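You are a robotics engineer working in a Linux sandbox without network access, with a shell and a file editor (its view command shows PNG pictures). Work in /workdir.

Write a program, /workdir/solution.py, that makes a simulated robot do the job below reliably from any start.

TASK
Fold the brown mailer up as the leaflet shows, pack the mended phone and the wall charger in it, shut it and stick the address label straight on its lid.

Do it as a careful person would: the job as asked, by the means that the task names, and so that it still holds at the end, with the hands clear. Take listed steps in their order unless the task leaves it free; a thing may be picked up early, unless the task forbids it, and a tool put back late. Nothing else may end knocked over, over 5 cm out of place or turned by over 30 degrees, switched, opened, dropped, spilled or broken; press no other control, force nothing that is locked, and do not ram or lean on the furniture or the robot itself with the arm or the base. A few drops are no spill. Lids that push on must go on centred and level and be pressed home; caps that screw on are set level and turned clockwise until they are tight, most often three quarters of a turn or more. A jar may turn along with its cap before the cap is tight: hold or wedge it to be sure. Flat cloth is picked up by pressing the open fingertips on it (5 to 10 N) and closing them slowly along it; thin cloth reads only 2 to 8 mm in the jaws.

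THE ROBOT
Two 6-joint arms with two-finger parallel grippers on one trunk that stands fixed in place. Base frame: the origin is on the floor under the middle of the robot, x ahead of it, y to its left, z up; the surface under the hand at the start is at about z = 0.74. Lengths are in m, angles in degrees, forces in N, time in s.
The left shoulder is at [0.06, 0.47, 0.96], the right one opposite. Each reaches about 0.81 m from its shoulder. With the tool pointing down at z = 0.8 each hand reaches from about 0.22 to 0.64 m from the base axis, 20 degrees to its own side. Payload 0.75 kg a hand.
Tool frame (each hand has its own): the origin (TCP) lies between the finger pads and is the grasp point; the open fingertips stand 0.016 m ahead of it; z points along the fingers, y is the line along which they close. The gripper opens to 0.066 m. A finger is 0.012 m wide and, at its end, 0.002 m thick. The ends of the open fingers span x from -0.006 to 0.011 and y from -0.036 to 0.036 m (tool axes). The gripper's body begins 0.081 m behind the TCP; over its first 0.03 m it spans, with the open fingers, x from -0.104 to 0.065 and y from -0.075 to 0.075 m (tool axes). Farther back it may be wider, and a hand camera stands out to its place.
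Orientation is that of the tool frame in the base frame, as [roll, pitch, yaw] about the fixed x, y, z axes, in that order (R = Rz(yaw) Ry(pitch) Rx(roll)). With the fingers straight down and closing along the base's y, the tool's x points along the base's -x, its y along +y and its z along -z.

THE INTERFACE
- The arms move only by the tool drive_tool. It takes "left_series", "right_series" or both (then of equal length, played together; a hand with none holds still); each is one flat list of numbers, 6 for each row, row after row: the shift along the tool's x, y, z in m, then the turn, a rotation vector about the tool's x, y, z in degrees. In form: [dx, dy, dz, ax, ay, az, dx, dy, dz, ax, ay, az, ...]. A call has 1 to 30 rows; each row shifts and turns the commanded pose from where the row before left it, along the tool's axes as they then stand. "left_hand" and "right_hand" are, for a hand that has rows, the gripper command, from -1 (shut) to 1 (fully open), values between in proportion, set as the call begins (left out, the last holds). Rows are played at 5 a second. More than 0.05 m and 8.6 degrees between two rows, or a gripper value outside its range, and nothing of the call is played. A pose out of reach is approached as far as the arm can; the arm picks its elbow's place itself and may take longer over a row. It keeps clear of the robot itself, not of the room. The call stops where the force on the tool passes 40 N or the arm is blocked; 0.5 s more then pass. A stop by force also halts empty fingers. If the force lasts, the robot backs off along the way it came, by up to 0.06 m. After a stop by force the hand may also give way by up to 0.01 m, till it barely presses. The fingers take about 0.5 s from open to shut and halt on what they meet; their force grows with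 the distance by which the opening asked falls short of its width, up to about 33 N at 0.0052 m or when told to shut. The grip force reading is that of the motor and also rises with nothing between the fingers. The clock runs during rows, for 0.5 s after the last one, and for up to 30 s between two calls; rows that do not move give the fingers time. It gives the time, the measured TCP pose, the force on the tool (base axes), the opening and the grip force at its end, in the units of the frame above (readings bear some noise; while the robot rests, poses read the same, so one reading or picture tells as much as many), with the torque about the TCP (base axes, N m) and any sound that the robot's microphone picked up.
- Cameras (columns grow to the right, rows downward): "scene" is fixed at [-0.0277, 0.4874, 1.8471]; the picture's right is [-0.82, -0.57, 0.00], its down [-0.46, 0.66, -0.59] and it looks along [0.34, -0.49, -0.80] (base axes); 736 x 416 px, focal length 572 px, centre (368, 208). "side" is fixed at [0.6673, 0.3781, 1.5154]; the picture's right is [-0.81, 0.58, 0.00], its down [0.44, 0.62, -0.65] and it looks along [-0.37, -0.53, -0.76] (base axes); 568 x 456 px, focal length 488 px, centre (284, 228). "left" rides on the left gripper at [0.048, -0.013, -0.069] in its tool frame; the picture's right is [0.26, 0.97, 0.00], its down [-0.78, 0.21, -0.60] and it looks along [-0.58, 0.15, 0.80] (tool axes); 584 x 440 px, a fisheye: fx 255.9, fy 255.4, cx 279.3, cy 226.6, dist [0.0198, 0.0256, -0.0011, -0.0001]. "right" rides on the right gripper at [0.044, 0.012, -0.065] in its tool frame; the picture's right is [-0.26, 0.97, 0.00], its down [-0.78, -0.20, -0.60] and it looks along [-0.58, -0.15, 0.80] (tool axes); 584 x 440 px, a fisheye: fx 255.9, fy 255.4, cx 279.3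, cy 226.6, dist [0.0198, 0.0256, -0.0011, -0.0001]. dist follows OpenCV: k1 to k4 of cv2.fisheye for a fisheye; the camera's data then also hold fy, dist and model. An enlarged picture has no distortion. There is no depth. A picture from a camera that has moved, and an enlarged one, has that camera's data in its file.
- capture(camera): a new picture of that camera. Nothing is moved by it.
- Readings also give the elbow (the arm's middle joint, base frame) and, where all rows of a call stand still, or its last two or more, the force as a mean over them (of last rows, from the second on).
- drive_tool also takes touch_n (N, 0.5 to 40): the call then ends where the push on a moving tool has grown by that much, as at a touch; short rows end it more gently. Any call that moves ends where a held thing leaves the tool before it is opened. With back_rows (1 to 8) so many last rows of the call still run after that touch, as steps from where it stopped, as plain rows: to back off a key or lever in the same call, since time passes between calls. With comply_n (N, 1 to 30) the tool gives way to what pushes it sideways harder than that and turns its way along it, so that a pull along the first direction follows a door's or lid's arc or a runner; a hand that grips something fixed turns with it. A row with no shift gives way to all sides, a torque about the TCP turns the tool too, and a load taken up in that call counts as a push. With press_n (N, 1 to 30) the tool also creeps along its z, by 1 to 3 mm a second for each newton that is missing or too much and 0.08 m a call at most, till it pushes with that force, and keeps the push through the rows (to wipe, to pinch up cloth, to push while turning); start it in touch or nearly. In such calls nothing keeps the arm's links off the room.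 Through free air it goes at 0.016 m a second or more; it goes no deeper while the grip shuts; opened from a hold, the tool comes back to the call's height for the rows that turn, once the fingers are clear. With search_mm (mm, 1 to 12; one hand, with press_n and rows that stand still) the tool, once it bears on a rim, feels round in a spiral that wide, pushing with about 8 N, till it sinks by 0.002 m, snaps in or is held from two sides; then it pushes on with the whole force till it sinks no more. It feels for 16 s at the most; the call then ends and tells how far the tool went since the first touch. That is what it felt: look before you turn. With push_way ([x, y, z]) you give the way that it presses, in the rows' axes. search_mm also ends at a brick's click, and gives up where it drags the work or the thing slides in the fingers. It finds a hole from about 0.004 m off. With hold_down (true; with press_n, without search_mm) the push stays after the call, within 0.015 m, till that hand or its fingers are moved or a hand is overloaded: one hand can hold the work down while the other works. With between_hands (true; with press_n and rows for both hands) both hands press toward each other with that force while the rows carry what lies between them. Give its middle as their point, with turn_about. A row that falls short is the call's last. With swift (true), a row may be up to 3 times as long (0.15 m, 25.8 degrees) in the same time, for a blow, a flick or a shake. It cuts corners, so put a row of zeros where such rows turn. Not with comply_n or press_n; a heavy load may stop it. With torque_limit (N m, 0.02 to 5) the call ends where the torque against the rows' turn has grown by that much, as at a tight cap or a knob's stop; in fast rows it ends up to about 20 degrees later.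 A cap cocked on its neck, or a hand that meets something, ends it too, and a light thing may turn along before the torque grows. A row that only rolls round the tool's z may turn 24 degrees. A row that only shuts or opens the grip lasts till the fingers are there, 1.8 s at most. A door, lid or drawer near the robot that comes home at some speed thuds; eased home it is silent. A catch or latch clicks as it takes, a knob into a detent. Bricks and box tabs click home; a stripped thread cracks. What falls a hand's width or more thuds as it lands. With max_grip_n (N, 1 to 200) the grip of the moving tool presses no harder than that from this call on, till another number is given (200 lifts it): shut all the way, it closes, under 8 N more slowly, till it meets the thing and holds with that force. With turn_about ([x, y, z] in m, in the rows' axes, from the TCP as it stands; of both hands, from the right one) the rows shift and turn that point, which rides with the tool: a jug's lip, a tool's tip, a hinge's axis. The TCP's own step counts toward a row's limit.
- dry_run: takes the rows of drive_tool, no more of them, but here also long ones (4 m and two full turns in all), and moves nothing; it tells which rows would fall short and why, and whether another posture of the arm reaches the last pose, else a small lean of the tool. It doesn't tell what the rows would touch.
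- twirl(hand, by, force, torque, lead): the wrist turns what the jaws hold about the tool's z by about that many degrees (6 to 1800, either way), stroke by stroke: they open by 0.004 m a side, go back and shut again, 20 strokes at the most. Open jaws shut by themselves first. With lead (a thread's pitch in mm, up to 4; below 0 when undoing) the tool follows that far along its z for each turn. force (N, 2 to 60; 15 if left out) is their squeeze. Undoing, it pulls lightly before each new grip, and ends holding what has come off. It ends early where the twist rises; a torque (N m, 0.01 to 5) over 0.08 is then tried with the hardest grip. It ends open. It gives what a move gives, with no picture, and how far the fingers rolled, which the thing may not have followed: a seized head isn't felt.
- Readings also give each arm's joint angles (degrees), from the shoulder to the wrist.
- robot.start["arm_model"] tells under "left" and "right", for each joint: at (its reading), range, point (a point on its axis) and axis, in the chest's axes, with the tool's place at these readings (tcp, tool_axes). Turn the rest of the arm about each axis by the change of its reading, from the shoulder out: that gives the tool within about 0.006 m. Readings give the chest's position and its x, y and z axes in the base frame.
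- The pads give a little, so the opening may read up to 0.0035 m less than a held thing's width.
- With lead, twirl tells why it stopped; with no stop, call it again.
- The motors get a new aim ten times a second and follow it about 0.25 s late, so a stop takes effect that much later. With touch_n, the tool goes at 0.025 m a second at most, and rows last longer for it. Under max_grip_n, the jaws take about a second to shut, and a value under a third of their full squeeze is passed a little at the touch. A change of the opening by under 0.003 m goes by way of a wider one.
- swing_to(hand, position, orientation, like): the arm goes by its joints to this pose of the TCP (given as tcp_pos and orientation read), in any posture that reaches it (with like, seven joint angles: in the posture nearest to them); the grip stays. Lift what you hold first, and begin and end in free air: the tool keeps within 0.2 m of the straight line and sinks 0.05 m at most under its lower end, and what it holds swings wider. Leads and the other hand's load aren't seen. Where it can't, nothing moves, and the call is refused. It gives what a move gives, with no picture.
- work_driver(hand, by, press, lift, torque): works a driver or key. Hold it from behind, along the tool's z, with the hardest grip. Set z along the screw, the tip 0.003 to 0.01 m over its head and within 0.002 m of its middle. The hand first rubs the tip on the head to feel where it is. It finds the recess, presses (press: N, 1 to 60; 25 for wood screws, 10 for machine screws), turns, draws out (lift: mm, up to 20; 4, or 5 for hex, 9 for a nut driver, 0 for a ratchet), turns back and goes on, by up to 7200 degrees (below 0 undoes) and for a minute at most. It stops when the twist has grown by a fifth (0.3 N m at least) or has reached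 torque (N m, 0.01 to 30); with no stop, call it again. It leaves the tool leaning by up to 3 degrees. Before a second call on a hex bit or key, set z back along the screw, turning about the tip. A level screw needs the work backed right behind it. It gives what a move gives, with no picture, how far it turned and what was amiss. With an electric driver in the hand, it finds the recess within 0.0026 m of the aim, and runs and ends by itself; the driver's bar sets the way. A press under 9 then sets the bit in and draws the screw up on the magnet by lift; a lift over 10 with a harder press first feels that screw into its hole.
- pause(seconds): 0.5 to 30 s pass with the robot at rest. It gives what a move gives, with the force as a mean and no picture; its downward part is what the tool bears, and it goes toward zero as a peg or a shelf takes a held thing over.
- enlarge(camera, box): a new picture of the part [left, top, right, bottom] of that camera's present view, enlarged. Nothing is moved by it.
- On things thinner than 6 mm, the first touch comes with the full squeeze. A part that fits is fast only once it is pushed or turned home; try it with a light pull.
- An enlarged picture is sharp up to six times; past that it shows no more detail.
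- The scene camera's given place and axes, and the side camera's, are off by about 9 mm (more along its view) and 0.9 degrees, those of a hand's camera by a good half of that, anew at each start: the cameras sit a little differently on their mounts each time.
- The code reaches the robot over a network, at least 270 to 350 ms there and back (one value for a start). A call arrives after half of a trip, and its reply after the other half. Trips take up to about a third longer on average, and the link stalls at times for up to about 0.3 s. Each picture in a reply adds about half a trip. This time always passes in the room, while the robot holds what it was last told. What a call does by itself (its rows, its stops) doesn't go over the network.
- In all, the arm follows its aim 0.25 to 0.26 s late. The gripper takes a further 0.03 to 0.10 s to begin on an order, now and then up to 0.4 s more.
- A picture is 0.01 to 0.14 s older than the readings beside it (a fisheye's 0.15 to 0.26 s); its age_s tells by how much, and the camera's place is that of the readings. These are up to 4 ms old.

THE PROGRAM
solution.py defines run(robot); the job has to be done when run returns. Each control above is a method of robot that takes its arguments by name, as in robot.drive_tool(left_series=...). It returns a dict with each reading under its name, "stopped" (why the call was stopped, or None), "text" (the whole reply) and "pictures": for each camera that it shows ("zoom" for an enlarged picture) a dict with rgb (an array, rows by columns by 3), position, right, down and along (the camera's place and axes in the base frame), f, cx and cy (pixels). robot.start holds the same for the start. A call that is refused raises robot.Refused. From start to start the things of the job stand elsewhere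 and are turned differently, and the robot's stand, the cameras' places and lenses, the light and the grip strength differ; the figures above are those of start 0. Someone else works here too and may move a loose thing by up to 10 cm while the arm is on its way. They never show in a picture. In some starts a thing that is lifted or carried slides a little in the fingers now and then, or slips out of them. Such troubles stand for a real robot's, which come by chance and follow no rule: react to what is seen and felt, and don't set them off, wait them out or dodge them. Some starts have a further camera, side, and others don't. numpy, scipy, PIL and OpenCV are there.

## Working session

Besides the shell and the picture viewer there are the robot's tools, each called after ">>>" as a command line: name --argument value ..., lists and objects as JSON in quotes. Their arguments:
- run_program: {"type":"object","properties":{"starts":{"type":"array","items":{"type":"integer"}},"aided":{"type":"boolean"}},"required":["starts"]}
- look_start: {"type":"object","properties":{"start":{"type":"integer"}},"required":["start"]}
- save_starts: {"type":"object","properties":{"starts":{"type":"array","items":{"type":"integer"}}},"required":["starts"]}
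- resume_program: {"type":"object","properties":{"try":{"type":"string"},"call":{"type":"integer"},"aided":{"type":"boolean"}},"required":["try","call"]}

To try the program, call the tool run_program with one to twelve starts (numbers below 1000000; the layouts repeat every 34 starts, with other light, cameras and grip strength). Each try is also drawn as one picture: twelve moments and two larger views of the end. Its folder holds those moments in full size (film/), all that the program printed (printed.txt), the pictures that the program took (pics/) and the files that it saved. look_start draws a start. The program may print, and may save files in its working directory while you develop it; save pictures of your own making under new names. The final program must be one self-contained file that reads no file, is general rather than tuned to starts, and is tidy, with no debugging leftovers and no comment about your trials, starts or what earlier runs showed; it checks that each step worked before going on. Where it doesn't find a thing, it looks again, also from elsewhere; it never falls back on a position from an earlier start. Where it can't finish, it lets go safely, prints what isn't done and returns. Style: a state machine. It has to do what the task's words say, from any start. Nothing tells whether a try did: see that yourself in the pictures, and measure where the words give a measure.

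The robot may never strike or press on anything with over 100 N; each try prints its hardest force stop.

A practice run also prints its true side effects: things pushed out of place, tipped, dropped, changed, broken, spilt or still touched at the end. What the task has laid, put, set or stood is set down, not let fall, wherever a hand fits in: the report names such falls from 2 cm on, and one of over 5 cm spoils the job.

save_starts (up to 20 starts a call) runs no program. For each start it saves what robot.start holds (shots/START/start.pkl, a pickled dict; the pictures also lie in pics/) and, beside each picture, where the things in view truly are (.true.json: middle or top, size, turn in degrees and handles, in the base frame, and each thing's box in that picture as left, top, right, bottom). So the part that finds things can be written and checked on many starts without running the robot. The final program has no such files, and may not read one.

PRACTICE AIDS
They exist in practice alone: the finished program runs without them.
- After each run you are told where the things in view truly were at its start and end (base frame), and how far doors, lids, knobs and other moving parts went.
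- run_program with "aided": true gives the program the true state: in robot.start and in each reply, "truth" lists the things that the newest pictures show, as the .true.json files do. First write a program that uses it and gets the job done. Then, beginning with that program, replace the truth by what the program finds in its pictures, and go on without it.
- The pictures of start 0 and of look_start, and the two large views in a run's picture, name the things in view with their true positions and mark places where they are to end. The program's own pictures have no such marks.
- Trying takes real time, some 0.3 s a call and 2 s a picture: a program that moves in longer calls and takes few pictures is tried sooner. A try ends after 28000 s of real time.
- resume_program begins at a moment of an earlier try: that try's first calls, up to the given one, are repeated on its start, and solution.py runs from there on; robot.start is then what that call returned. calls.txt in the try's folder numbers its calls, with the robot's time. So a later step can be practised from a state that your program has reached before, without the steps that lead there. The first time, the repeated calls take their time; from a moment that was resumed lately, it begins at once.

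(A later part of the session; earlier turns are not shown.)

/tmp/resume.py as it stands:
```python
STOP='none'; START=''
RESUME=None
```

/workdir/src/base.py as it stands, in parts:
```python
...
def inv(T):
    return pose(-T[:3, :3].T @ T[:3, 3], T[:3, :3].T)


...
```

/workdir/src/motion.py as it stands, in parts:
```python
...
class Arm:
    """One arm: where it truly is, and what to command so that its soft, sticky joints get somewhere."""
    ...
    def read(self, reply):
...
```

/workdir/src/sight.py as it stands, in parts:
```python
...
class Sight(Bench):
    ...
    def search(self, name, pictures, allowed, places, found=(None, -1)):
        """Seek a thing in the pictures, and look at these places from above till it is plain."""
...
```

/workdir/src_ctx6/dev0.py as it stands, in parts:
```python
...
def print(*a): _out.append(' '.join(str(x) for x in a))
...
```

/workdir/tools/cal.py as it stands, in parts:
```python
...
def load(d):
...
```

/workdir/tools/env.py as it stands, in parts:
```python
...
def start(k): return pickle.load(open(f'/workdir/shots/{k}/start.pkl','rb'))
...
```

View /workdir/view/a.png

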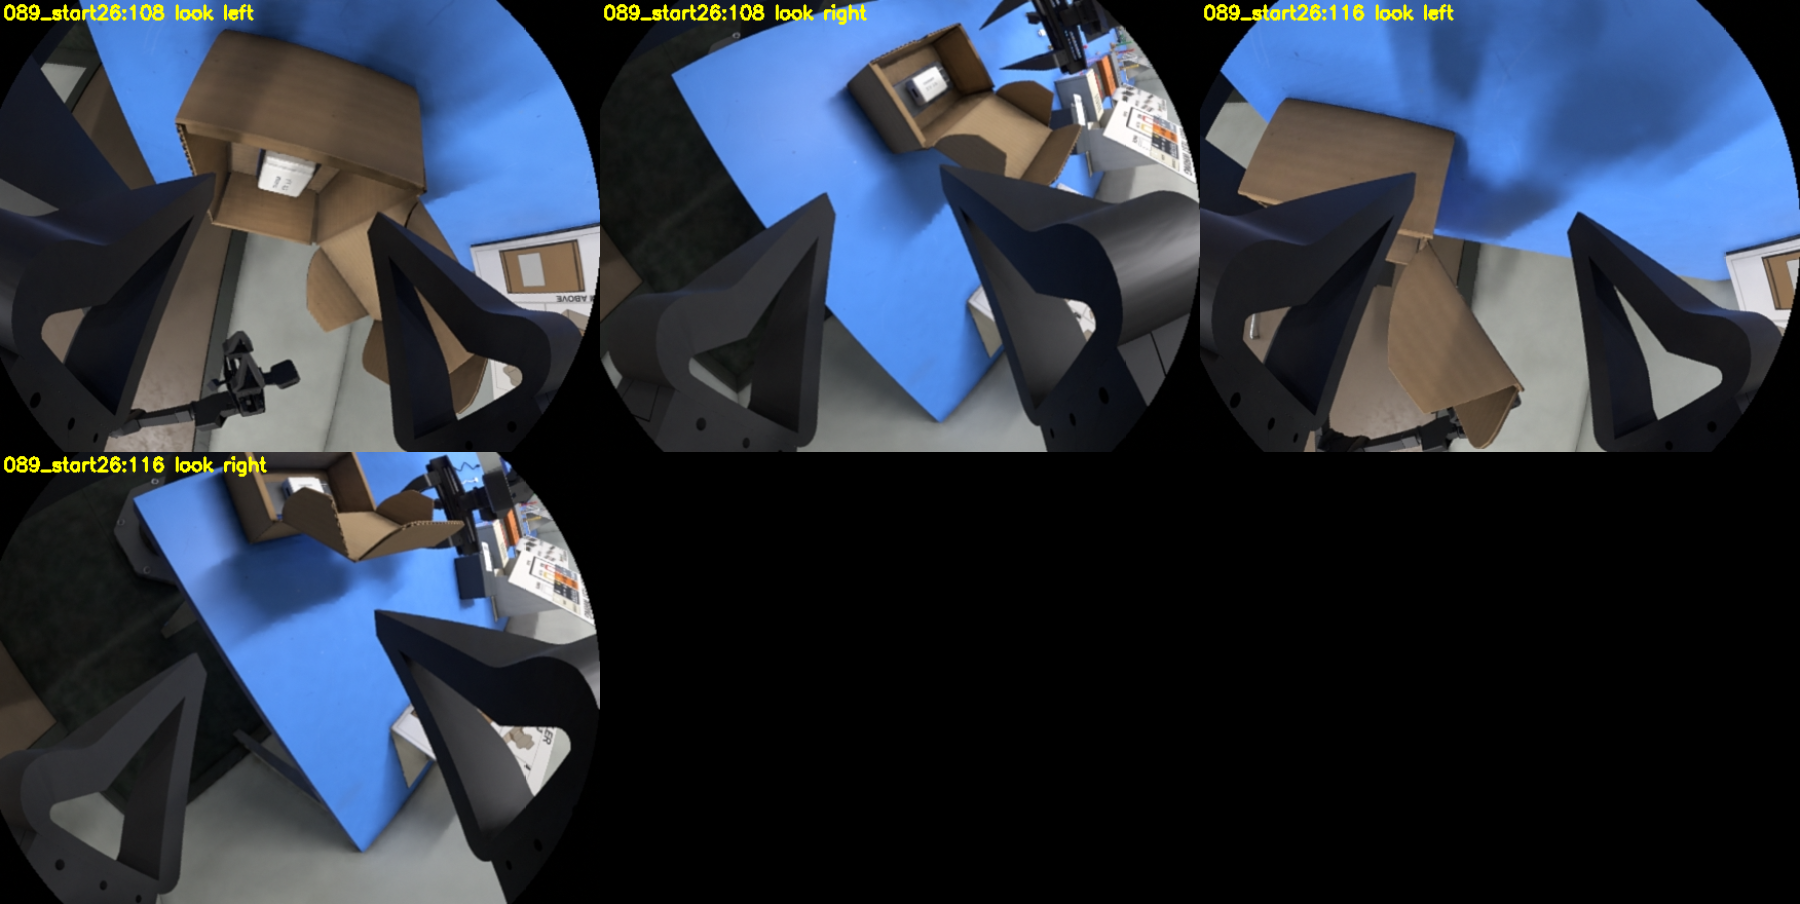

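```bash
cd /workdir; export OMP_NUM_THREADS=1; cat > /tmp/t3.py <<'E'
exec(open('/workdir/tools/env.py').read()); import zlib,re
np.set_printoptions(precision=0,suppress=True)
for d in sorted(glob.glob('/workdir/runs/08[69]_start*')):
    txt=open(d+'/out.txt').read(); m=re.search(r' #(\d+) lid 28 ',txt)
    if not m: continue
    n1=int(m.group(1)); log,looks=pickle.load(open(d+'/log.pkl','rb')); snaps,keep=pickle.load(open(d+'/snaps.pkl','rb'))
    st=pickle.loads(zlib.decompress(keep)); L=[l for l in looks if l['pics'][0][0]<n1 and l['kind']=='look'][-1]; box=L['fit'][0]; n0=L['pics'][-1][0]
    dd=pickle.loads(zlib.decompress(snaps[n1])); a=Arm('left',{**start(0),**st}); a.offset,a.base=dd['arms']['left']['offset'],dd['arms']['left']['base']; o=''
    for n in (n0+1,n0+2,n1):
        a.read([x for x in log if x[0]==n][0][3]); o+=f' {(inv(box)@a.T)[:3,3]*1000}'
    o+=' back '+' '.join(f"{l['truth']['folds']['back']:.0f}/{l['fit'][1]['back']:.0f}" for l in looks if l['pics'][0][0]>n1 and l['kind']=='look' and 'back' in l['truth']['fresh'] and l['truth']['folds']['lid']>80)
    print(d[-11:],o,txt.count('SOUND'))
E
python3 /tmp/t3.py; grep -h " closed \| down \| eased \| open \| rim \|SOUND" runs/089*/out.txt | sed 's/box([^)]*)//; s/ #[0-9]* //; s/ e([^)]*)//; s/[LR]top/t/; s/[LR]inner/i/;s/-\?[0-9]*,-\?[0-9]*,//' | tr -d '\n' | sed 's/closed/\nclosed/g; s/  */ /g'
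```

```text
/086_start0  [-84.  -0.  64.] [-85.  -0.  63.] [-85.  -0.  64.] back 88/89 87/93 87/88 87/87 87/87 87/87 2
/086_start1  [-87.   1.  62.] [-90.   0.  59.] [-90.   0.  59.] back 89/90 88/88 88/89 88/88 88/89 90/90 90/95 90/90 90/90 90/90 2
086_start10  [-85.  -3.  63.] [-86.  -3.  62.] [-86.  -4.  62.] back  2
086_start11  [-89.  -1.  64.] [-94.  -3.  56.] [-96.  -6.  51.] back  2
086_start12  [-84.  -0.  63.] [-86.  -0.  63.] [-85.  -1.  63.] back  2
086_start13  [-86.   0.  63.] [-87.   1.  61.] [-87.   1.  61.] back 91/91 91/91 91/91 91/93 2
/086_start2  [-87.  -1.  62.] [-91.  -2.  58.] [-91.  -1.  58.] back 91/91 91/90 91/91 91/91 91/91 2
/086_start3  [-86.  -1.  64.] [-90.  -2.  59.] [-90.  -2.  59.] back 90/91 90/92 90/91 90/90 90/91 90/90 2
086_start30  [-86.  -4.  63.] [-89.  -3.  59.] [-90.  -3.  59.] back 91/90 90/90 91/91 91/92 91/91 91/92 2
/086_start6  [-85.  -4.  62.] [-88.  -4.  60.] [-88.  -4.  60.] back 90/90 84/84 84/84 83/84 2
/086_start8  [-84.  -1.  63.] [-85.  -1.  63.] [-85.  -2.  63.] back 91/92 91/92 91/92 91/92 2
089_start14  [-84.  -0.  64.] [-85.  -0.  64.] [-86.  -1.  64.] back  2
089_start15  [-87.  -0.  63.] [-91.  -1.  58.] [-96.  -5.  47.] back 90/90 90/90 90/91 90/91 2
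089_start16  [-87.  -1.  63.] [-91.  -2.  58.] [-92.  -2.  58.] back 90/91 86/93 88/89 87/87 87/88 87/87 2
089_start17  [-86.   1.  64.] [-91.  -0.  58.] [-91.  -0.  57.] back 90/90 89/94 89/90 89/94 89/90 89/89 2
089_start18  [-86.  -0.  64.] [-90.  -1.  59.] [-90.  -1.  58.] back 89/90 84/84 84/82 84/84 85/86 2
089_start19  [-85.  -0.  64.] [-86.  -1.  64.] [-86.  -1.  64.] back 87/87 86/86 86/86 85/86 85/86 85/86 2
089_start20  [-85.  -0.  63.] [-89.  -1.  59.] [-90.  -1.  59.] back 89/90 89/90 89/90 88/90 2
089_start21  [-87.   0.  62.] [-91.   1.  58.] [-91.   1.  58.] back 87/87 84/84 86/86 86/86 86/86 86/87 2
089_start22  [-85.  -2.  64.] [-89.  -2.  59.] [-89.  -1.  59.] back 91/91 84/93 84/93 84/94 84/93 2
089_start23  [-87.  -1.  64.] [-89.  -1.  63.] [-90.  -1.  62.] back  1
089_start26  [-87.  -0.  63.] [-94.  -1.  55.] [-97.  -3.  49.] back  2
089_start27  [-84.   0.  65.] [-86.   0.  64.] [-86.   0.  63.] back 87/88 87/87 2

closed r 15 g8.4/22 i=110 t=70down r 14 g8.4/21 eased r 5 g9.5/3 i=107 t=73open r 5 g30.2/0 i=101 t=78 SOUND clickrim r 62 g0.2/16 i=92 t=88
closed l 15 g8.3/21 i=111 t=69down l 15 g8.4/21 eased l 2 g10.1/2 i=107 t=73open l 3 g29.9/0 i=102 t=77 SOUND clickrim l 61 g0.1/17 i=89 t=90
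closed r 15 g8.3/23 i=110 t=70down r 14 g8.3/23 SOUND clickeased r 8 g9.4/1 i=100 t=80open r 7 g30.0/0 rim r 62 g0.0/23 i=92 t=88
closed l 14 g8.3/24 t=74 i=106down l 13 g8.3/23 SOUND clickeased l 6 g10.2/2 t=81 i=100open l 4 g29.4/0 rim l 61 g0.1/25 t=90 i=89
closed r 15 g8.3/24 t=71 i=109 front=91down r 13 g8.3/23 eased r 13 g9.3/2 t=77 i=104open r 13 g30.0/0 SOUND clickrim r 61 g0.0/24 t=87 i=92
closed l 15 g8.2/25 t=70 i=110down l 13 g8.2/24 eased l 13 g8.6/19 t=78 i=102open l 13 g30.2/0 i=100 SOUND clickrim l 61 g0.0/25 t=88 i=91
closed r 14 g8.4/25 i=110 t=70down r 13 g8.4/24 eased r 2 g9.4/4 i=101 t=79open r 1 g29.6/0 SOUND clickrim r 61 g0.1/19 i=96 t=83
closed l 16 g8.5/24 t=69 i=111down l 15 g8.5/24 eased l 15 g8.7/12 t=72 i=108open l 18 g29.9/0 t=78 i=101 SOUND clickrim l 61 g0.0/22 t=86 i=93
closed r 15 g8.3/24 t=70 i=110down r 13 g8.3/24 eased r 7 g9.0/3 t=73 i=108 SOUND clickopen r 6 g30.0/0 t=80 i=99rim r 61 g0.0/22 t=90 i=89
closed l 14 g8.4/22 i=110 t=70down l 14 g8.4/22 SOUND clickeased l 4 g9.7/2 i=99 t=82open l 2 g30.1/0 rim l 61 g0.1/21 i=91 t=88
closed r 15 g8.2/23 i=109 t=71down r 14 g8.1/23 SOUND clickeased r 6 g9.0/4 i=100 t=81open r 4 g30.1/0 rim r 61 g0.0/23 i=90 t=89
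closed l 15 g8.3/22 t=69 i=111down l 14 g8.2/22 eased l 14 g8.7/16 t=78 i=102open l 15 g29.6/0 i=100 SOUND clickrim l 61 g0.1/24 t=91 i=88
closed r 16 g8.3/23 i=109 t=71down r 14 g8.3/23 SOUND clickeased r 9 g9.6/2 i=100 t=81open r 7 g30.6/0 rim r 61 g0.2/23 i=90 t=89
closed l 15 g8.2/25 t=70 i=110down l 15 g8.2/25 eased l 15 g9.2/2 t=77 i=103open l 16 g30.3/0 SOUND clickrim l 61 g0.0/24 t=91 i=89
closed r 11 g8.2/27 i=111 t=69down r 9 g8.5/26 eased r 2 g9.9/2 i=108 t=73open r 2 g29.8/0 i=103 t=76 SOUND clickrim r 61 g0.3/21 i=91 t=88
closed l 12 g8.1/27 t=69 i=111down l 11 g8.1/27 eased l 3 g8.7/15 open l 3 g29.9/0 t=76 i=103 SOUND clickrim l 61 g0.0/21 t=90 i=89
closed r 15 g8.5/24 i=108 t=72down r 13 g8.5/25 eased r 13 g9.1/3 i=102 t=78open r 14 g30.5/0 SOUND clickrim r 61 g0.0/24 i=90 t=90
closed l 16 g8.3/24 t=70 i=110down l 14 g8.2/24 SOUND clickeased l 8 g9.7/1 t=80 i=100open l 8 g29.8/0 rim l 61 g0.0/26 t=90 i=90
closed r 13 g8.2/21 t=69 i=111down r 12 g8.3/22 eased r 6 g8.9/7 t=72 i=108open r 5 g29.8/0 t=76 i=103 SOUND clickrim r 61 g0.0/17 t=87 i=93
closed l 15 g8.7/21 t=69 i=111down l 14 g8.7/21 eased l 14 g8.9/9 open l 16 g29.8/0 i=109rim l 62 g0.0/17 i=106
closed r 12 g8.2/27 i=112 t=68down r 10 g8.2/27 eased r 3 g9.3/4 i=103 t=77open r 3 g29.6/0 i=100 t=80 SOUND clickrim r 61 g0.0/20 i=85 t=94
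closed l 14 g8.4/27 t=69 i=111down l 12 g8.4/26 eased l 12 g9.3/2 t=72 i=109open l 11 g30.3/0 t=76 i=103 SOUND clickrim l 61 g0.0/20 t=90 i=89
closed r 16 g8.4/24 i=108 t=72down r 14 g8.4/24 SOUND clickeased r 7 g9.7/1 i=98 t=82open r 5 g29.7/0 rim r 60 g0.0/25 i=90 t=89
closed l 14 g8.6/24 t=70 i=110down l 14 g8.6/24 SOUND clickeased l 4 g9.4/4 t=82 i=98open l 3 g29.7/0 rim l 61 g0.0/24 t=91 i=88
```

```bash
cd /workdir; ls; wc -l src/*.py; cat mk.sh final.sh
```

```text
__pycache__
cal12.pkl
exp
final.sh
mk.sh
old
pics
runs
shots
solution.py
src
src_ctx10
src_ctx11
src_ctx12
src_ctx13
src_ctx14
src_ctx15
src_ctx16
src_ctx6
src_ctx7
src_ctx8
src_ctx9
start0
tools
view
   138 src/base.py
   110 src/bench.py
   135 src/card.py
    68 src/dev5.py
   217 src/eyes.py
    17 src/eyes5.py
     6 src/head.py
   659 src/job.py
   282 src/motion.py
   361 src/plan.py
   178 src/poses.py
    89 src/room.py
    23 src/run5.py
    44 src/shape.py
   188 src/sight.py
    74 src/things.py
   165 src/track.py
    22 src/truth5.py
  2776 total
# sh mk.sh truth|eyes STOP [RUN CALL [START]]
cd /workdir
python3 - "$2" "$3" "$4" "$5" <<'P' > /tmp/resume.py
import sys,glob,pickle
print('STOP=%r; START=%r'%(sys.argv[1],sys.argv[4]))
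if sys.argv[2]:
    n=int(sys.argv[3]); snaps,keep=pickle.load(open(glob.glob('runs/'+sys.argv[2]+'*')[0]+'/snaps.pkl','rb')); print('RESUME=',(n,snaps[n],keep))
else: print('RESUME=None')
P
cd src; cat base.py motion.py shape.py card.py room.py eyes.py $(ls track.py things.py 2>/dev/null) poses.py bench.py sight.py plan.py job.py ${EXP:+../$EXP} /tmp/resume.py dev5.py ${1}5.py run5.py > ../solution.py; cd ..; python3 -m py_compile solution.py
# tidy single file from the sources
cd /workdir/src; cat head.py base.py motion.py shape.py card.py room.py eyes.py track.py things.py poses.py bench.py sight.py plan.py job.py | grep -v '#dev$' > ../solution.py; cd ..; python3 -m py_compile solution.py
```

```bash
cd /workdir; cat src/job.py
```

```text
# ---------------------------------------------------------------- the job

ROLLING = ((82, 82, 12, 45, 1), (73, 72, 5, 45, 2), (69, 62, 0, 45, 4), (69, 59, 0, 45, 4.5), (48, 60, 0, 49, 1.5),
           (47, 50, 0, 48, 1), (52, 38, 0, 42, 1), (58, 26, 0, 34, 1), (59, 11, 0, 32, 0))   # u, z, lean, opening, force
TILTING = ((-35, 16, 0), (-20, 15, 3), (-5, 13, 15), (6, 11, 28), (15, 11, 36), (22, 12, 38), (26, 19, 37))   # lid, reach, lean
TUCKING = ((28, 68, 26, 38), (35, 82, 33, 36), (42, 96, 40, 35), (49, 108, 46, 34), (57, 116, 50, 34), (66, 114, 51, 32),
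           (74, 108, 49, 24), (80, 102, 47, 15))


class Job(Planner):
    """The states. Each looks, does what is left of its step, checks it and names the next state."""

    def __init__(self, robot):
        super().__init__(robot)
        self.pressed, self.packed, self.failures = set(), [], Counter()
        self.label_grip, self.label_home, self.labelled = None, None, False

    def survey(self):
        """Find the blank, look at it from all round to learn the true places of hands and cameras, and map the table."""
        for side, arm in self.arm.items():
            self.swing(side, arm.q)
        score, box = find_blank([self.capture(name) for name in self.cameras])
        if score > 0.35:
            self.box = box
        pictures = self.tour()
        self.keep('tour', pictures)  #dev
        score, self.box = find_blank(pictures)
        if score < 0.3 or self.calibrate(pictures) < 5:
            raise Trouble('the flat mailer is not found')
        pictures = [p for p in pictures if p.name in SIDES or p.name in self.trusted]
        table, heights = relief(pictures, self.box)
        allowed = {name: table if name == 'label' else open_cells(table, heights) for name in TOPS}
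        things = {name: self.search(name, pictures, allowed[name], grid((0.3, 0.4), (-0.3, 0.3, 0))) for name in TOPS}
        self.room = Room(table, heights, things)
        return 'clear_table'

    def clear_table(self):
        """Set aside goods that lie close to the blank or where the open lid will be."""
        self.clear_away(np.vstack([card_points(self.box, self.folds), grid(np.arange(0.3, 0.58, 0.012), np.arange(-0.12, 0.2, 0.012), [TABLE])]))
        return 'crease_front'

    def expect(self, least, *creases):
        """Look at these creases; they have to be folded at least so far."""
        self.look(*creases, closely=True)
        for crease in creases:
            if self.folds[crease] < least:
                raise Trouble(f'the {crease} stands at {self.folds[crease]:.0f} degrees')

    def crease_front(self):
        """Give the front wall a first bend, so that a finger can push it up."""
        self.look('front')
        if self.folds['front'] > 16:
            return 'stand_front'
        floor = lambda s: (s, on_card(s, 62, -5, (32, 0)), 0)
        turns = ((-2, 0, 98), (56, 0, 98), (26, 22, 98), (0, 22, 98), (0, 10, 146))
        side = self.make_room({s: [floor(OTHER[s])] + [(s, across_ear(s, a, rock=rock, u=u), OPEN) for a, rock, u in turns] for s in BOTH})
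        self.park(side)
        self.press(10, floor(OTHER[side]))
        for lean in (-2, -1, -3, -2):
            self.lever(side, lean)
            self.look('front', closely=True)
            if self.folds['front'] > 16:
                break
        self.park(side)
        self.lift_off(OTHER[side])
        self.park(OTHER[side])
        self.expect(16, 'front')
        return 'stand_front'

    def lever(self, side, lean):
        """Grip a front ear by its edges, with one fingertip in the slit beside it, and turn it about the front crease."""
        arm, at = self.arm[side], lambda *args, **more: across_ear(side, *args, **more)
        self.travel(side, self.box @ at(lean, 18 + 59 * sind(self.folds['front'])), 0.062)
        self.work(side, [at(lean, 10)], step=0.006)
        self.settle(side)
        self.look(near=side)
        self.work(side, [at(lean, 4)])
        self.settle(side)
        self.work(side, [at(lean)], step=0.003)
        try:
            self.bear_down(14, side)
            self.st('landed', side)  #dev
            for squeeze in (20, 26):
                self.close(side, 0.042, squeeze, wait=6)
            self.st('squeezed', side)  #dev
            for angles, force in (((4, 10), 15), ((16, 22, 28), 15), ((34, 40, 46), 15), ((51, 56), 11), ((48, 40, 32, 26), 3)):
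                if 0.0495 < arm.gap < 0.0545:
                    self.work(side, [at(a, 1, 53.5, arm.gap * 1000) for a in angles], (0, 0, -force), sliding=True)
                    self.st('turned', side)  #dev
                    lean = angles[-1]
            self.folds['front'] = 22 * (lean == 26)
        finally:
            self.rock_out(side)

    def rock_out(self, side):
        """Open the fingers, rock the one that is wedged in the slit loose and draw it out at the slit's end."""
        arm = self.arm[side]
        T = inv(self.box) @ arm.T
        lean = np.degrees(np.arcsin(-T[1, 2]))
        v = -T[1, 3] * 1000 - arm.gap * 500 * cosd(lean)
        self.work(side, [across_ear(side, lean, 1.5, v, 58)], (0, 0, 0), 0.058, wait=1, sliding=True)
        self.work(side, [across_ear(side, lean, z, v, 58, rock) for z, rock in ((2, 8), (4, 22), (6, 0))], (0, 0, 2), sliding=True)
        self.work(side, [across_ear(side, lean, z, v, 58, rock, u) for z, rock, u in ((7, 15, 108), (8, 0, 125), (9, 10, 142))],
                  (2, 0, 1), step=0.008, sliding=True)
        self.st('rocked', side)  #dev
        self.work(side, [across_ear(side, lean, 16, v, 58, 10, 146)], (0, 0, 0), step=0.01, sliding=True)
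        self.back_off(side, 0.04)

    def crease_back(self):
        """With the back wall held flat, tip the floor up by the front wall."""
        wall = lambda s: (s, on_card(s, 20, 95, (28, 8)), 0)
        needs = lambda s: [wall(OTHER[s])] + [(s, tipping(holding(s, 90, 15), a), 0.036) for a in (0, 40, 76)]
        rising = [f'{s} inner' for s in SIDES]
        side = self.make_room({s: needs(s) for s in BOTH}, rising=rising)
        other = OTHER[side]
        self.hold(side, 15)
        self.make_room({side: needs(side)}, rising=rising)
        grasp = self.grasp(side)[1]
        self.press(14, wall(other))
        self.work(side, [tipping(grasp, a) for a in range(4, 61, 8)], (0, 0, 0), step=0.016)
        for a in (66, 71, 76, 80):
            self.work(side, [tipping(grasp, a)], step=0.016)
            if self.grasp(side)[1][1, 3] > tipping(grasp, 65)[1, 3]:
                break
        self.st('tipped')  #dev
        self.work(side, [tipping(grasp, a) for a in (62, 52, 40)], step=0.016)
        self.relax(other)
        self.go({other: self.box @ hand(other, [120, 60, 110], (28, 0)), side: self.box @ tipping(grasp, 20)}, step=0.02)
        self.work(side, [tipping(grasp, a) for a in (10, 0)], step=0.016)
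        self.folds['back'] = 30
        self.park(other)
        self.expect(21, 'back')
        self.let_go()
        return 'stand_front'

    def stand_front(self):
        """Push the front wall over, with the floor held down, so far that it stays upright."""
        start = self.folds['front']
        if start < 14:
            return 'crease_front'
        if start > 72:
            return 'stand_back' if self.folds['back'] > 20 else 'crease_back'
        floor = lambda s: (s, on_card(s, 54, 30, (28, 0)), 0)
        side = self.make_room({s: [floor(OTHER[s]), (s, before_front(s, start, 12), 0), (s, on_front(s, 155), 0)] for s in BOTH})
        other = OTHER[side]
        self.let_go()
        self.park(side)
        self.press(16, floor(other))
        self.reach(side, raised(before_front(side, start, 12), 45), 0)
        self.work(side, [before_front(side, start, 12)], step=0.015)
        self.settle(side, within=0.002)
        for a in (a for a in (start + 1, 40, 60, 90, 120, 140, 150, 155) if a > start):
            push = self.box[:3, :3] @ (np.array([0, min(2.5 / sind(a) + 1.5, 8), 0]) if a < 70 else 2.5 * np.array([0, sind(a), cosd(a)]))
            poses = [before_front(side, x) if x < 65 else on_front(side, x) for x in np.linspace(start, a, 4)[1:]]
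            self.go({side: [self.box @ T for T in poses]}, step=0.012, force={side: push, other: -16 * UP - push * [0.4, 0.4, 0]})
            if a<95: self.st('push',side)  #dev
            start = a
        self.st('front')  #dev
        self.go({side: [self.box @ on_front(side, a) for a in np.linspace(155, 70, 8)]}, force={side: np.zeros(3), other: -16 * UP})
        self.work(side, [raised(on_front(side, 70), 40)])
        self.folds['front'] = 80
        self.lift_off(other)
        self.park(other, side)
        self.expect(72, 'front')
        return 'stand_front'

    def stand_back(self):
        """Push the lid over from behind, so far that the back wall stays upright."""
        start = min(self.folds['back'], 80) - 9
        wall = lambda s: (s, on_card(s, 160, 0, (25, 0), 180), 0.06)
        side = self.make_room({s: [wall(OTHER[s]), (s, backed(behind_back(s, start), 45), 0)]
                               + [(s, behind_back(s, a), 0) for a in (start, 60, 80, 95, 110, 125, 155)] for s in BOTH})
        self.let_go()
        self.press(15, wall(OTHER[side]))
        self.travel(side, self.box @ backed(behind_back(side, start), 45), 0)
        self.work(side, [behind_back(side, start)], step=0.015)
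        push = lambda a, force: force * np.array([0, -sind(a), cosd(a)])
        for a, force in ((90, 0.5), (120, 1), (142, 2)):
            self.work(side, [behind_back(side, x) for x in np.linspace(start, a, 7)], push(a, force), step=0.025, wait=1)
            start = a
        inward, force = 0, 1
        while force < 18:
            v, z = apply(inv(self.box), self.arm[side].T[:3, 3])[1:] - [0.0515, 0]
            a, inward = np.degrees(np.arctan2(z, v)) + 10, np.clip(inward + 600 * (np.hypot(v, z) - 0.051) * (force > 1), 0, 7)
            if a > 159.5:
                break
            force += np.clip((160 - a) / 3, 1, 2)
            self.work(side, [behind_back(side, a, inward)], push(a, force), step=0.008, wait=4, sliding=True)
            if force>10: self.st(f'F{force:.0f} a{a:.0f} in{inward:.0f}', side)  #dev
        self.work(side, [behind_back(side, 146)], (0, 0, 0))
        self.work(side, [behind_back(side, a) for a in np.linspace(140, 80, 10)] + [backed(behind_back(side, 80), 80)])
        self.folds['back'] = 90
        self.lift_off(OTHER[side])
        self.park(OTHER[side], side)
        self.look('front')
        self.expect(85 - 4 * self.failures['stand_back'], 'back')
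        return 'fold_ears'

    def steady(self, side, needs, *grip):
        """Have the other hand hold the mailer down where this one has room for its needs."""
        self.hold(OTHER[side], *grip)
        self.make_room({side: needs})
        self.bear_down(8, OTHER[side])
        self.follow()

    def fold_ears(self):
        """Push each ear in past square, so that it springs back to square."""
        self.look(*(f'{side} {wall} ear' for side in SIDES for wall in WALLS))
        for side in SIDES:
            for wall, v in WALLS.items():
                ear = f'{side} {wall} ear'
                if self.folds[ear] > 72:
                    continue
                start = self.folds[ear]
                near = on_ear(side, wall, start, 14)
                self.steady(side, [(side, T, 0) for T in (backed(near, 40), near)]
                            + [(side, on_ear(side, wall, a), 0) for a in (0, 30, 60, 90, 130, 165)])
                self.travel(side, self.box @ backed(near, 40), 0)
                self.work(side, [near], step=0.015)
                self.settle(side, within=0.002)
                self.sweep(side, lambda a: on_ear(side, wall, a), lambda a: (-sind(a), -v * cosd(a), 0),
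                           [start - 10] + [a for a in (-5, 20, 50, 90, 130, 165) if a > start + 8], 1.4, 4)
                self.work(side, [on_ear(side, wall, a) for a in (135, 110, 95, 85)] + [backed(on_ear(side, wall, 85), 60)], (0, 0, 0), step=0.012)
                self.folds[ear] = 82
                self.expect(72, ear)
            self.right_back(side)
        return 'fold_sides'

    def right_back(self, side):
        """Ease the back wall upright again, if it has been drawn back."""
        if self.folds['back'] < 85 and self.holder == OTHER[side]:
            near = on_back(side, self.folds['back'], 12)
            self.steady(side, [(side, T, 0) for T in (backed(near, 70), near, on_back(side, 96))])
            self.travel(side, self.box @ backed(near, 70), 0)
            self.work(side, [near], step=0.02)
            self.work(side, [on_back(side, 99)], (0, -1, 0), step=0.005)
            self.work(side, [on_back(side, 86, 6)], (0, 0, 0), step=0.004)
            self.work(side, [backed(on_back(side, 86, 12), 70)])
            self.folds['back'] = 88
            self.look('back')

    def fold_sides(self):
        """Raise each outer wall and roll its inner wall over the ears till the tab clicks into its slot."""
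        for side in BOTH:
            if self.folds[f'{side} outer'] < 80:
                self.pressed.discard(side)
                self.fold_side(side)
            if side not in self.pressed:
                self.press_rim(side)
                self.pressed.add(side)
        return 'fold_wings'

    def fold_side(self, side):
        """Roll a side in, from flat or from where it has sprung back to."""
        outer, top, inner = (self.folds[f'{side} {part}'] for part in CHAIN)
        rolling = [(side, astride_side(side, *ROLLING[k][:4]), 0.049) for k in (0, -1)] + [(side, on_rim(side, 60), 0)]
        if top + inner > 45:
            self.steady(side, rolling + [(side, on_roof(side, outer, top, inner, 15), 0.048), (side, on_rim(side, 80, 84, outer), 0)])
            self.crease_rim(side, outer)
            self.travel(side, self.box @ on_roof(side, outer, 50, inner, 15), 0.048)
            self.settle(side, within=0.002, tries=2)
            self.work(side, [on_roof(side, a, 50, inner, -3) for a in np.linspace(outer, 86, 5)], (-0.5, 0, -0.5), step=0.008, sliding=True)
            self.st('roof', side)  #dev
            self.roll_side(side, ROLLING[4:])
        else:
            first = [under_side(side, 235), under_side(side, 182)] if outer < 22 else [on_side(side, outer, 25)]
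            self.steady(side, rolling + [(side, T, 0) for T in first + [on_side(side, 50), on_side(side, 92)]])
            self.travel(side, self.box @ first[0], 0)
            self.raise_side(side)
            self.roll_side(side, ROLLING)

    def press_rim(self, side):
        """Press a rolled side's rim down, so that its tab goes home."""
        if self.arm[side].T[2, 3] > TABLE + 0.12:
            self.steady(side, [(side, on_rim(side, 60), 0)])
        self.travel(side, self.box @ on_rim(side, 74), 0)
        self.settle(side)
        self.work(side, [on_rim(side, 68), on_rim(side, 61)], step=0.004)
        self.bear_down(9, side)
        self.st('rim', side)  #dev
< truncated lines 282-363 >
... a in (150, 130, 110, 95, 85)] + [backed(at(85), 60)], (0, 0, 0), step=0.012)
            self.folds[wing] = 94
            self.expect(84, wing)
        return 'fold_tuck'

    def fold_tuck(self):
        """Crease the tuck flap and lean the lid back, out of the way of the packing."""
        side = 'right'
        at = lambda lid, tuck: pinching_tuck(side, self.folds['back'], lid, tuck)
        self.look('lid', 'tuck')
        start = np.array([self.folds['lid'], self.folds['tuck']])
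        self.steady(side, [(side, T, OPEN) for T in (backed(at(*start), 40), at(-46, 62), at(-92, 125))], 20, 12)
        self.travel(side, self.box @ backed(at(*start), 40), OPEN)
        self.work(side, [at(*start)], step=0.015)
        self.settle(side, within=0.002)
        if self.close(side, 0, wait=4) < 0.0008:
            raise Trouble('the tuck flap is not between the fingers')
        there_and_back = [*np.linspace(start, (-92, 125), 9)[1:], (-72, 98), (-52, 72)]
        self.work(side, [at(*folds) for folds in there_and_back], step=0.015, sliding=True)
        self.close(side, 0.04)
        self.go({side: backed(self.arm[side].goal, 50)})
        self.folds.update(lid=-48, tuck=66)
        self.park(side)
        self.look('lid', 'tuck', closely=True)
        if self.folds['lid'] > -35 or self.folds['tuck'] < 50:
            raise Trouble('the lid does not stay back')
        return 'pack'

    def pack(self):
        """Lay the phone on the floor of the box and the charger on the phone."""
        for name, floor in zip(GOODS, (CARD, CARD + SIZES['phone'][2])):
            if name in self.packed:
                continue
            self.look()
            if self.failures['pack'] and apart(self.room.things[name], self.box)[0] < 0.12 and self.lies_in_box(name, floor, PLAIN):
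                continue
            self.find(name)
            grips = self.grips(name) or self.grips(name, mailer=False)
            if not grips:
                self.let_go()
                self.fetch(name)
            (lean, frame), spot = next(iter(grips.items())), pose([0, 0.003, floor])
            ways = {k: [('right', spot @ turn @ gripping(lean, z), 0.056) for z in (6, 90)] for k, turn in enumerate(HALF_TURNS)}
            turn = self.make_room(ways, off=[frame @ gripping(lean, z) for z in (5, 50)])
            self.let_go()
            if lean not in self.grips(name):
                self.fetch(name)
            self.pick(name, lean)
            self.go({'right': raised(self.arm['right'].goal, 30)}, step=0.015)
            self.look()
            self.put(name, self.box @ spot @ HALF_TURNS[turn] @ gripping(lean, 6), 85 - floor * 1000)
            if not self.lies_in_box(name, floor, 0.6 * PLAIN):
                raise Trouble(f'the {name} is not in the box')
        self.park('right')
        return 'shut'

    def lies_in_box(self, name, floor, least):
        """Whether a thing is seen so plainly in the box, on its floor or at this height; it then counts as packed."""
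        cells = apply(inv(self.box), grid(MAP_X, MAP_Y, [TABLE]))
        allowed = (np.abs(cells[:, :2]) < [0.06, 0.036]).all(1).reshape(len(MAP_X), -1)
        middle = top_points('phone', raised(self.box, 1000 * floor))
        pictures = self.pictures_past(middle)
        for again in (False, True):
            if again:
                pictures += self.peek(middle)
            T, plain = plainest(seek(pictures, name, allowed, height) for height in {CARD, floor})
            self.found(name, pictures, T, plain, 'packed')  #dev
            if plain > least:
                self.packed.append(name)
                self.room.things.pop(name)
                return True
        return False

    def shut(self):
        """Swing the lid over and steer the tuck flap in behind the front wall, while the other hand steadies the box."""
        side, other = 'right', 'left'
        self.look('lid', 'tuck')
        lid = self.folds['lid']
        if lid < 30 and self.failures['shut'] and min(self.folds[f'{s} wing'] for s in SIDES) < 82:
            self.failures['shut'] += 0.5
            return 'fold_wings'
        if lid < 85:
            first = behind_lid(side, lid, 16, 0, 22) if lid < 20 else astride_lid(side, lid, self.folds['tuck'], 30, 38)[0]
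            poses = [backed(first, 60), first, behind_lid(side, *TILTING[-1]), astride_lid(side, *TUCKING[3])[0], on_lid(side, 91, -9)]
            self.make_room({side: [(other, steadying(other, 60), 0.06)] + [(side, T, OPEN) for T in poses]})
            self.let_go()
            self.press(8, (other, steadying(other, 61.5), 0.06))
            self.travel(side, self.box @ poses[0], OPEN)
            self.work(side, [first], step=0.015)
            self.settle(side, within=0.003)
            if lid < 20:
                self.straddle(side, lid)
            stages, forward = [(max(lid, p[0]), *p[1:]) for p in TUCKING[1:]], 0.3
            for stage in stages + stages[-1:] * 3:
                T, gap = astride_lid(side, *stage)
                self.work(side, [T], (0, -forward, -np.interp(stage[0], [28, 66], [0.7, 2.8])), gap, step=0.01, max_grip_n=12, sliding=True, wait=1)
                lag = self.grasp(side)[1][1, 3] - T[1, 3]
                forward = np.clip(forward + 70 * (lag - 0.002) * (stage[0] > 45), 0.3, 4)
                self.st(f'lid {stage[0]} F{forward:.1f}', side)  #dev
                if stage == stages[-1] and lag < 0.005:
                    break
            if lag > 0.012:
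                raise Trouble('the lid does not go down')
            self.work(side, [on_lid(side, 82)], gap=OPEN, sliding=True)
            self.work(side, [on_lid(side, 91)], (0, 0, -7), step=0.004, sliding=True, wait=1)
            self.work(side, [on_lid(side, 91, -9)], turn=4)
            self.work(side, [on_lid(side, 91, -9, 54)], gap=0.048, max_grip_n=5, wait=5, sliding=True)
            self.close(side, OPEN)
            self.lift_off(*SIDES)
            self.folds.update(lid=91, tuck=88, back=89, front=89)
            self.park(*BOTH)
            self.expect(85, 'lid')
        return 'press_label' if self.labelled else 'take_label'

    def straddle(self, side, lid):
        """Bring the lid forward with the far finger, till the near one comes down on the tuck flap and not against its edge."""
        T, gap = astride_lid(side, *TUCKING[0])
        way = [(lid, 16, 0)] + [p for p in TILTING if p[0] > lid]
        for higher in (0, 3, 5):
            self.work(side, [behind_lid(side, a, r - higher, lean) for a, r, lean in way], (0, -0.7, 0), step=0.015, sliding=True)
            self.st('tilted', side)  #dev
            self.work(side, [T], (0, -0.3, -0.7), gap, step=0.01, max_grip_n=12, sliding=True, wait=2)
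            self.st('lid 28', side)  #dev
            if self.arm[side].squeeze < 5:
                return
            self.close(side, OPEN)
            way = TILTING[:2:-1] + TILTING[2:]
        raise Trouble('the finger does not get over the tuck flap')

    def labelling(self, grip):
        """What the hands need at the lid, with the label in this grip."""
        return ([('right', T, 0.034) for T in (WATCHING, on_label(), dabbing(-30), dabbing(30))]
                + [('left', laying(grip, *p), 0.008) for p in ((43, 30), (25,), (8,), (8, 0, 22))])

    def take_label(self):
        """Take the label into the left hand."""
        if not self.arm['left'].load:
            self.look('lid')
            if self.folds['lid'] < 80:
                return 'shut'
            self.peel_label()
        self.park('left')
        frame = top_of('label', self.room.things['label'])
        pictures = self.pictures_of(apply(frame, BORDERS['label'][0]))
        self.found('label', pictures, *fit_face(pictures, 'label', frame), 'feeder')  #dev
        if fit_face(pictures, 'label', frame)[1] > max(PLAIN, self.label_in_hand(pictures)[1]):
            self.close('left', 0.024)
            raise Trouble('the label has stayed on its feeder')
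        self.room.things.pop('label')
        return 'lay_label'

    def peel_label(self):
        """Pinch the label's free end and draw it up off its feeder."""
        frame = top_of('label', self.find('label'))
        taking = lambda grip: [('left', pinching_label(*grip, back, up), 0.024) for back, up in ((0, 0), (26, 0), (20, 60))]
        margins = {grip: self.hand_margin([frame], taking(grip), but=['label'])[0] for grip in LABEL_GRIPS}
        least = min(0.004, max(margins.values()))
        grip = self.label_grip = self.make_room({grip: self.labelling(grip) for grip, margin in margins.items() if margin >= least})
        at = lambda back, up=0: frame @ pinching_label(*grip, back, up)
        self.travel('left', at(32, 35), 0.024)
        self.settle('left', within=0.002)
        before, frame = frame, top_of('label', self.find('label'))
        if np.divide(apart(before, frame), (0.015, 10)).max() > 1:
            raise Trouble('the label has been moved')
        self.go({'left': at(24)})
        self.settle('left')
        self.go({'left': at(0)}, step=0.008)
        self.settle('left')
        self.close('left', 0, wait=4)
        self.st('pinched', 'left')  #dev
        self.label_home, self.arm['left'].load = frame, (label_in_fingers(grip), np.array([*TOPS['label'], 0.002]))
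        self.go({'left': [at(2, 8), at(6, 25)]}, step=0.005, sliding=True)
        self.go({'left': at(20, 70)}, step=0.01, sliding=True)

    def label_in_hand(self, pictures):
        """How far the label lies, along its face, from where the fingers should hold it; and its contrast."""
        due = self.arm['left'].T @ label_in_fingers(self.label_grip)
        T, plain = fit_face(pictures, 'label', due, np.vstack([SLIDES, DROOP]))
        self.found('label', pictures, T, plain, 'inhand', due)  #dev
        x, y, yaw = where(inv(due) @ T)
        return pose([x, y, 0], rot([0, 0, np.radians(yaw)])), plain

    def lay_label(self):
        """Lay the label on the lid from its far end on, and press that end down before letting go."""
        grip = self.label_grip
        if self.labelled:
            return 'press_label'
        self.look()
        self.make_room({grip: self.labelling(grip)})
        self.travel('right', self.box @ WATCHING, 0)
        self.reach('left', laying(grip, 43, 30), 0)
        self.work('left', [laying(grip, 43, 10)], step=0.01, sliding=True)
        self.settle('left')
        off, plain = self.label_in_hand(self.pictures_of(apply(self.box @ LABEL_SPOT, BORDERS['label'][0])))
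        if plain < 0.6 * PLAIN:
            raise Trouble('the label is not seen in the fingers')
        askew = np.divide(apart(off, np.eye(4)), (0.004, 3)).max() > 1
        fix = label_in_fingers(grip) @ inv(label_in_fingers(grip) @ off) if askew else np.eye(4)
        at = lambda *args: laying(grip, *args) @ fix
        self.work('left', [at(43, 8)], step=0.005, turn=3, sliding=True)
        self.settle('left')
        self.st('over')  #dev
        self.labelled, self.arm['left'].load = True, None
        self.work('left', [at(a) for a in (43, 35, 27, 20, 14)] + [at(8, 0, -1)], step=0.005, sliding=True)
        self.work('right', [on_label(z=19), on_label(z=5)])
        self.work('right', [on_label(z=-1)], step=0.003)
        self.bear_down(5, 'right')
        self.close('left', 0.008)
        self.work('left', [at(8, 0, 20)], step=0.004, sliding=True)
        self.work('left', [at(8, 50, 30)], sliding=True)
        self.park('left')
        self.lift_off('right')
        return 'press_label'

    def press_label(self):
        """Press the label on all over, from its far end to its near end, and see that all is as it should be."""
        self.reach('right', dabbing(30, 20), 0.034)
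        for v, gap in ((30, 0.034), (10, 0.034), (-10, 0.034), (-30, 0.034), (-30, 0), (-5, 0)):
            self.work('right', [dabbing(v, 10)], (0, 0, 0), gap)
            self.work('right', [dabbing(v, 3), dabbing(v, -1)], step=0.004)
            self.bear_down(5, 'right')
            self.work('right', [dabbing(v, 10)], (0, 0, 0), step=0.006)
        self.park(*BOTH)
        self.look('lid', closely=True)
        if self.folds['lid'] < 80:
            return 'shut'
        due = self.box @ LABEL_SPOT
        pictures = self.pictures_of(apply(due, BORDERS['label'][0]))
        T, plain = fit_face(pictures, 'label', due)
        self.found('label', pictures, T, plain, 'stuck', due)  #dev
        if plain < PLAIN:
            raise Trouble('the label is not seen on the lid')
        if apart(T, due)[1] > 6:
            print(f'The label sits {apart(T, due)[1]:.0f} degrees askew.')
        return 'done'

    def recover(self):
        """Put back what is carried, get both hands clear, last the one that holds the work, and see how that stands."""
        order = sorted(SIDES, key=lambda s: (s == self.holder, -self.arm[s].force[2]))
        self.holder = None
        for side in order:
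            arm = self.arm[side]
            self.relax(side)
            if side == 'right':
                self.put_back()
            if arm.squeeze > 3 and not arm.load:
                self.close(side, min(OPEN, arm.gap + (0.02 if arm.gap > 0.0008 else 0.008)))
            if arm.T[2, 3] < TABLE + 0.14:
                self.back_off(side)
        if self.room:
            with suppress(Trouble):
                self.look(*CREASES)
        self.park(*SIDES)
        if self.room:
            self.look(*CREASES)

    def give_up(self):
        """Get clear of the work, and lay the label back on its feeder if it is in the hand."""
        self.recover()
        if self.arm['left'].load:
            at = lambda back, up: self.label_home @ pinching_label(*self.label_grip, back, up)
            self.travel('left', at(20, 70))
            self.go({'left': [at(6, 25), at(0, 2)]}, step=0.008, sliding=True)
            self.close('left', 0.024)
            self.go({'left': [at(24, 2), at(32, 35)]}, step=0.008)
            self.park('left')


def run(robot):
    job, state = Job(robot), 'survey'
    faults = (Trouble, robot.Refused, ValueError, LookupError)

    def attempt(action):
        for _ in range(3):
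            try:
                return action()
            except faults as trouble:
                print(f'getting clear: {trouble}')

    for _ in range(70):
        try:
            state, job.spoilt = getattr(job, state)(), []
        except Again:
            job.failures[state] += 0.5
        except faults as trouble:
            print(f'{state}: {trouble}')
            job.failures[state] += 0.4 if isinstance(trouble, Slipped) else 1
            job.spoilt.append(where(job.box))
            attempt(job.recover)
        if state == 'done':
            return print('The job is done.')
        if job.failures[state] > 6 - 2.5 * (STOP != "done"):  #dev
            return  #dev
        if job.failures[state] > 6:
            break
    attempt(job.give_up)
    print(f'The job is not done: it stops at the step {state}.')
```

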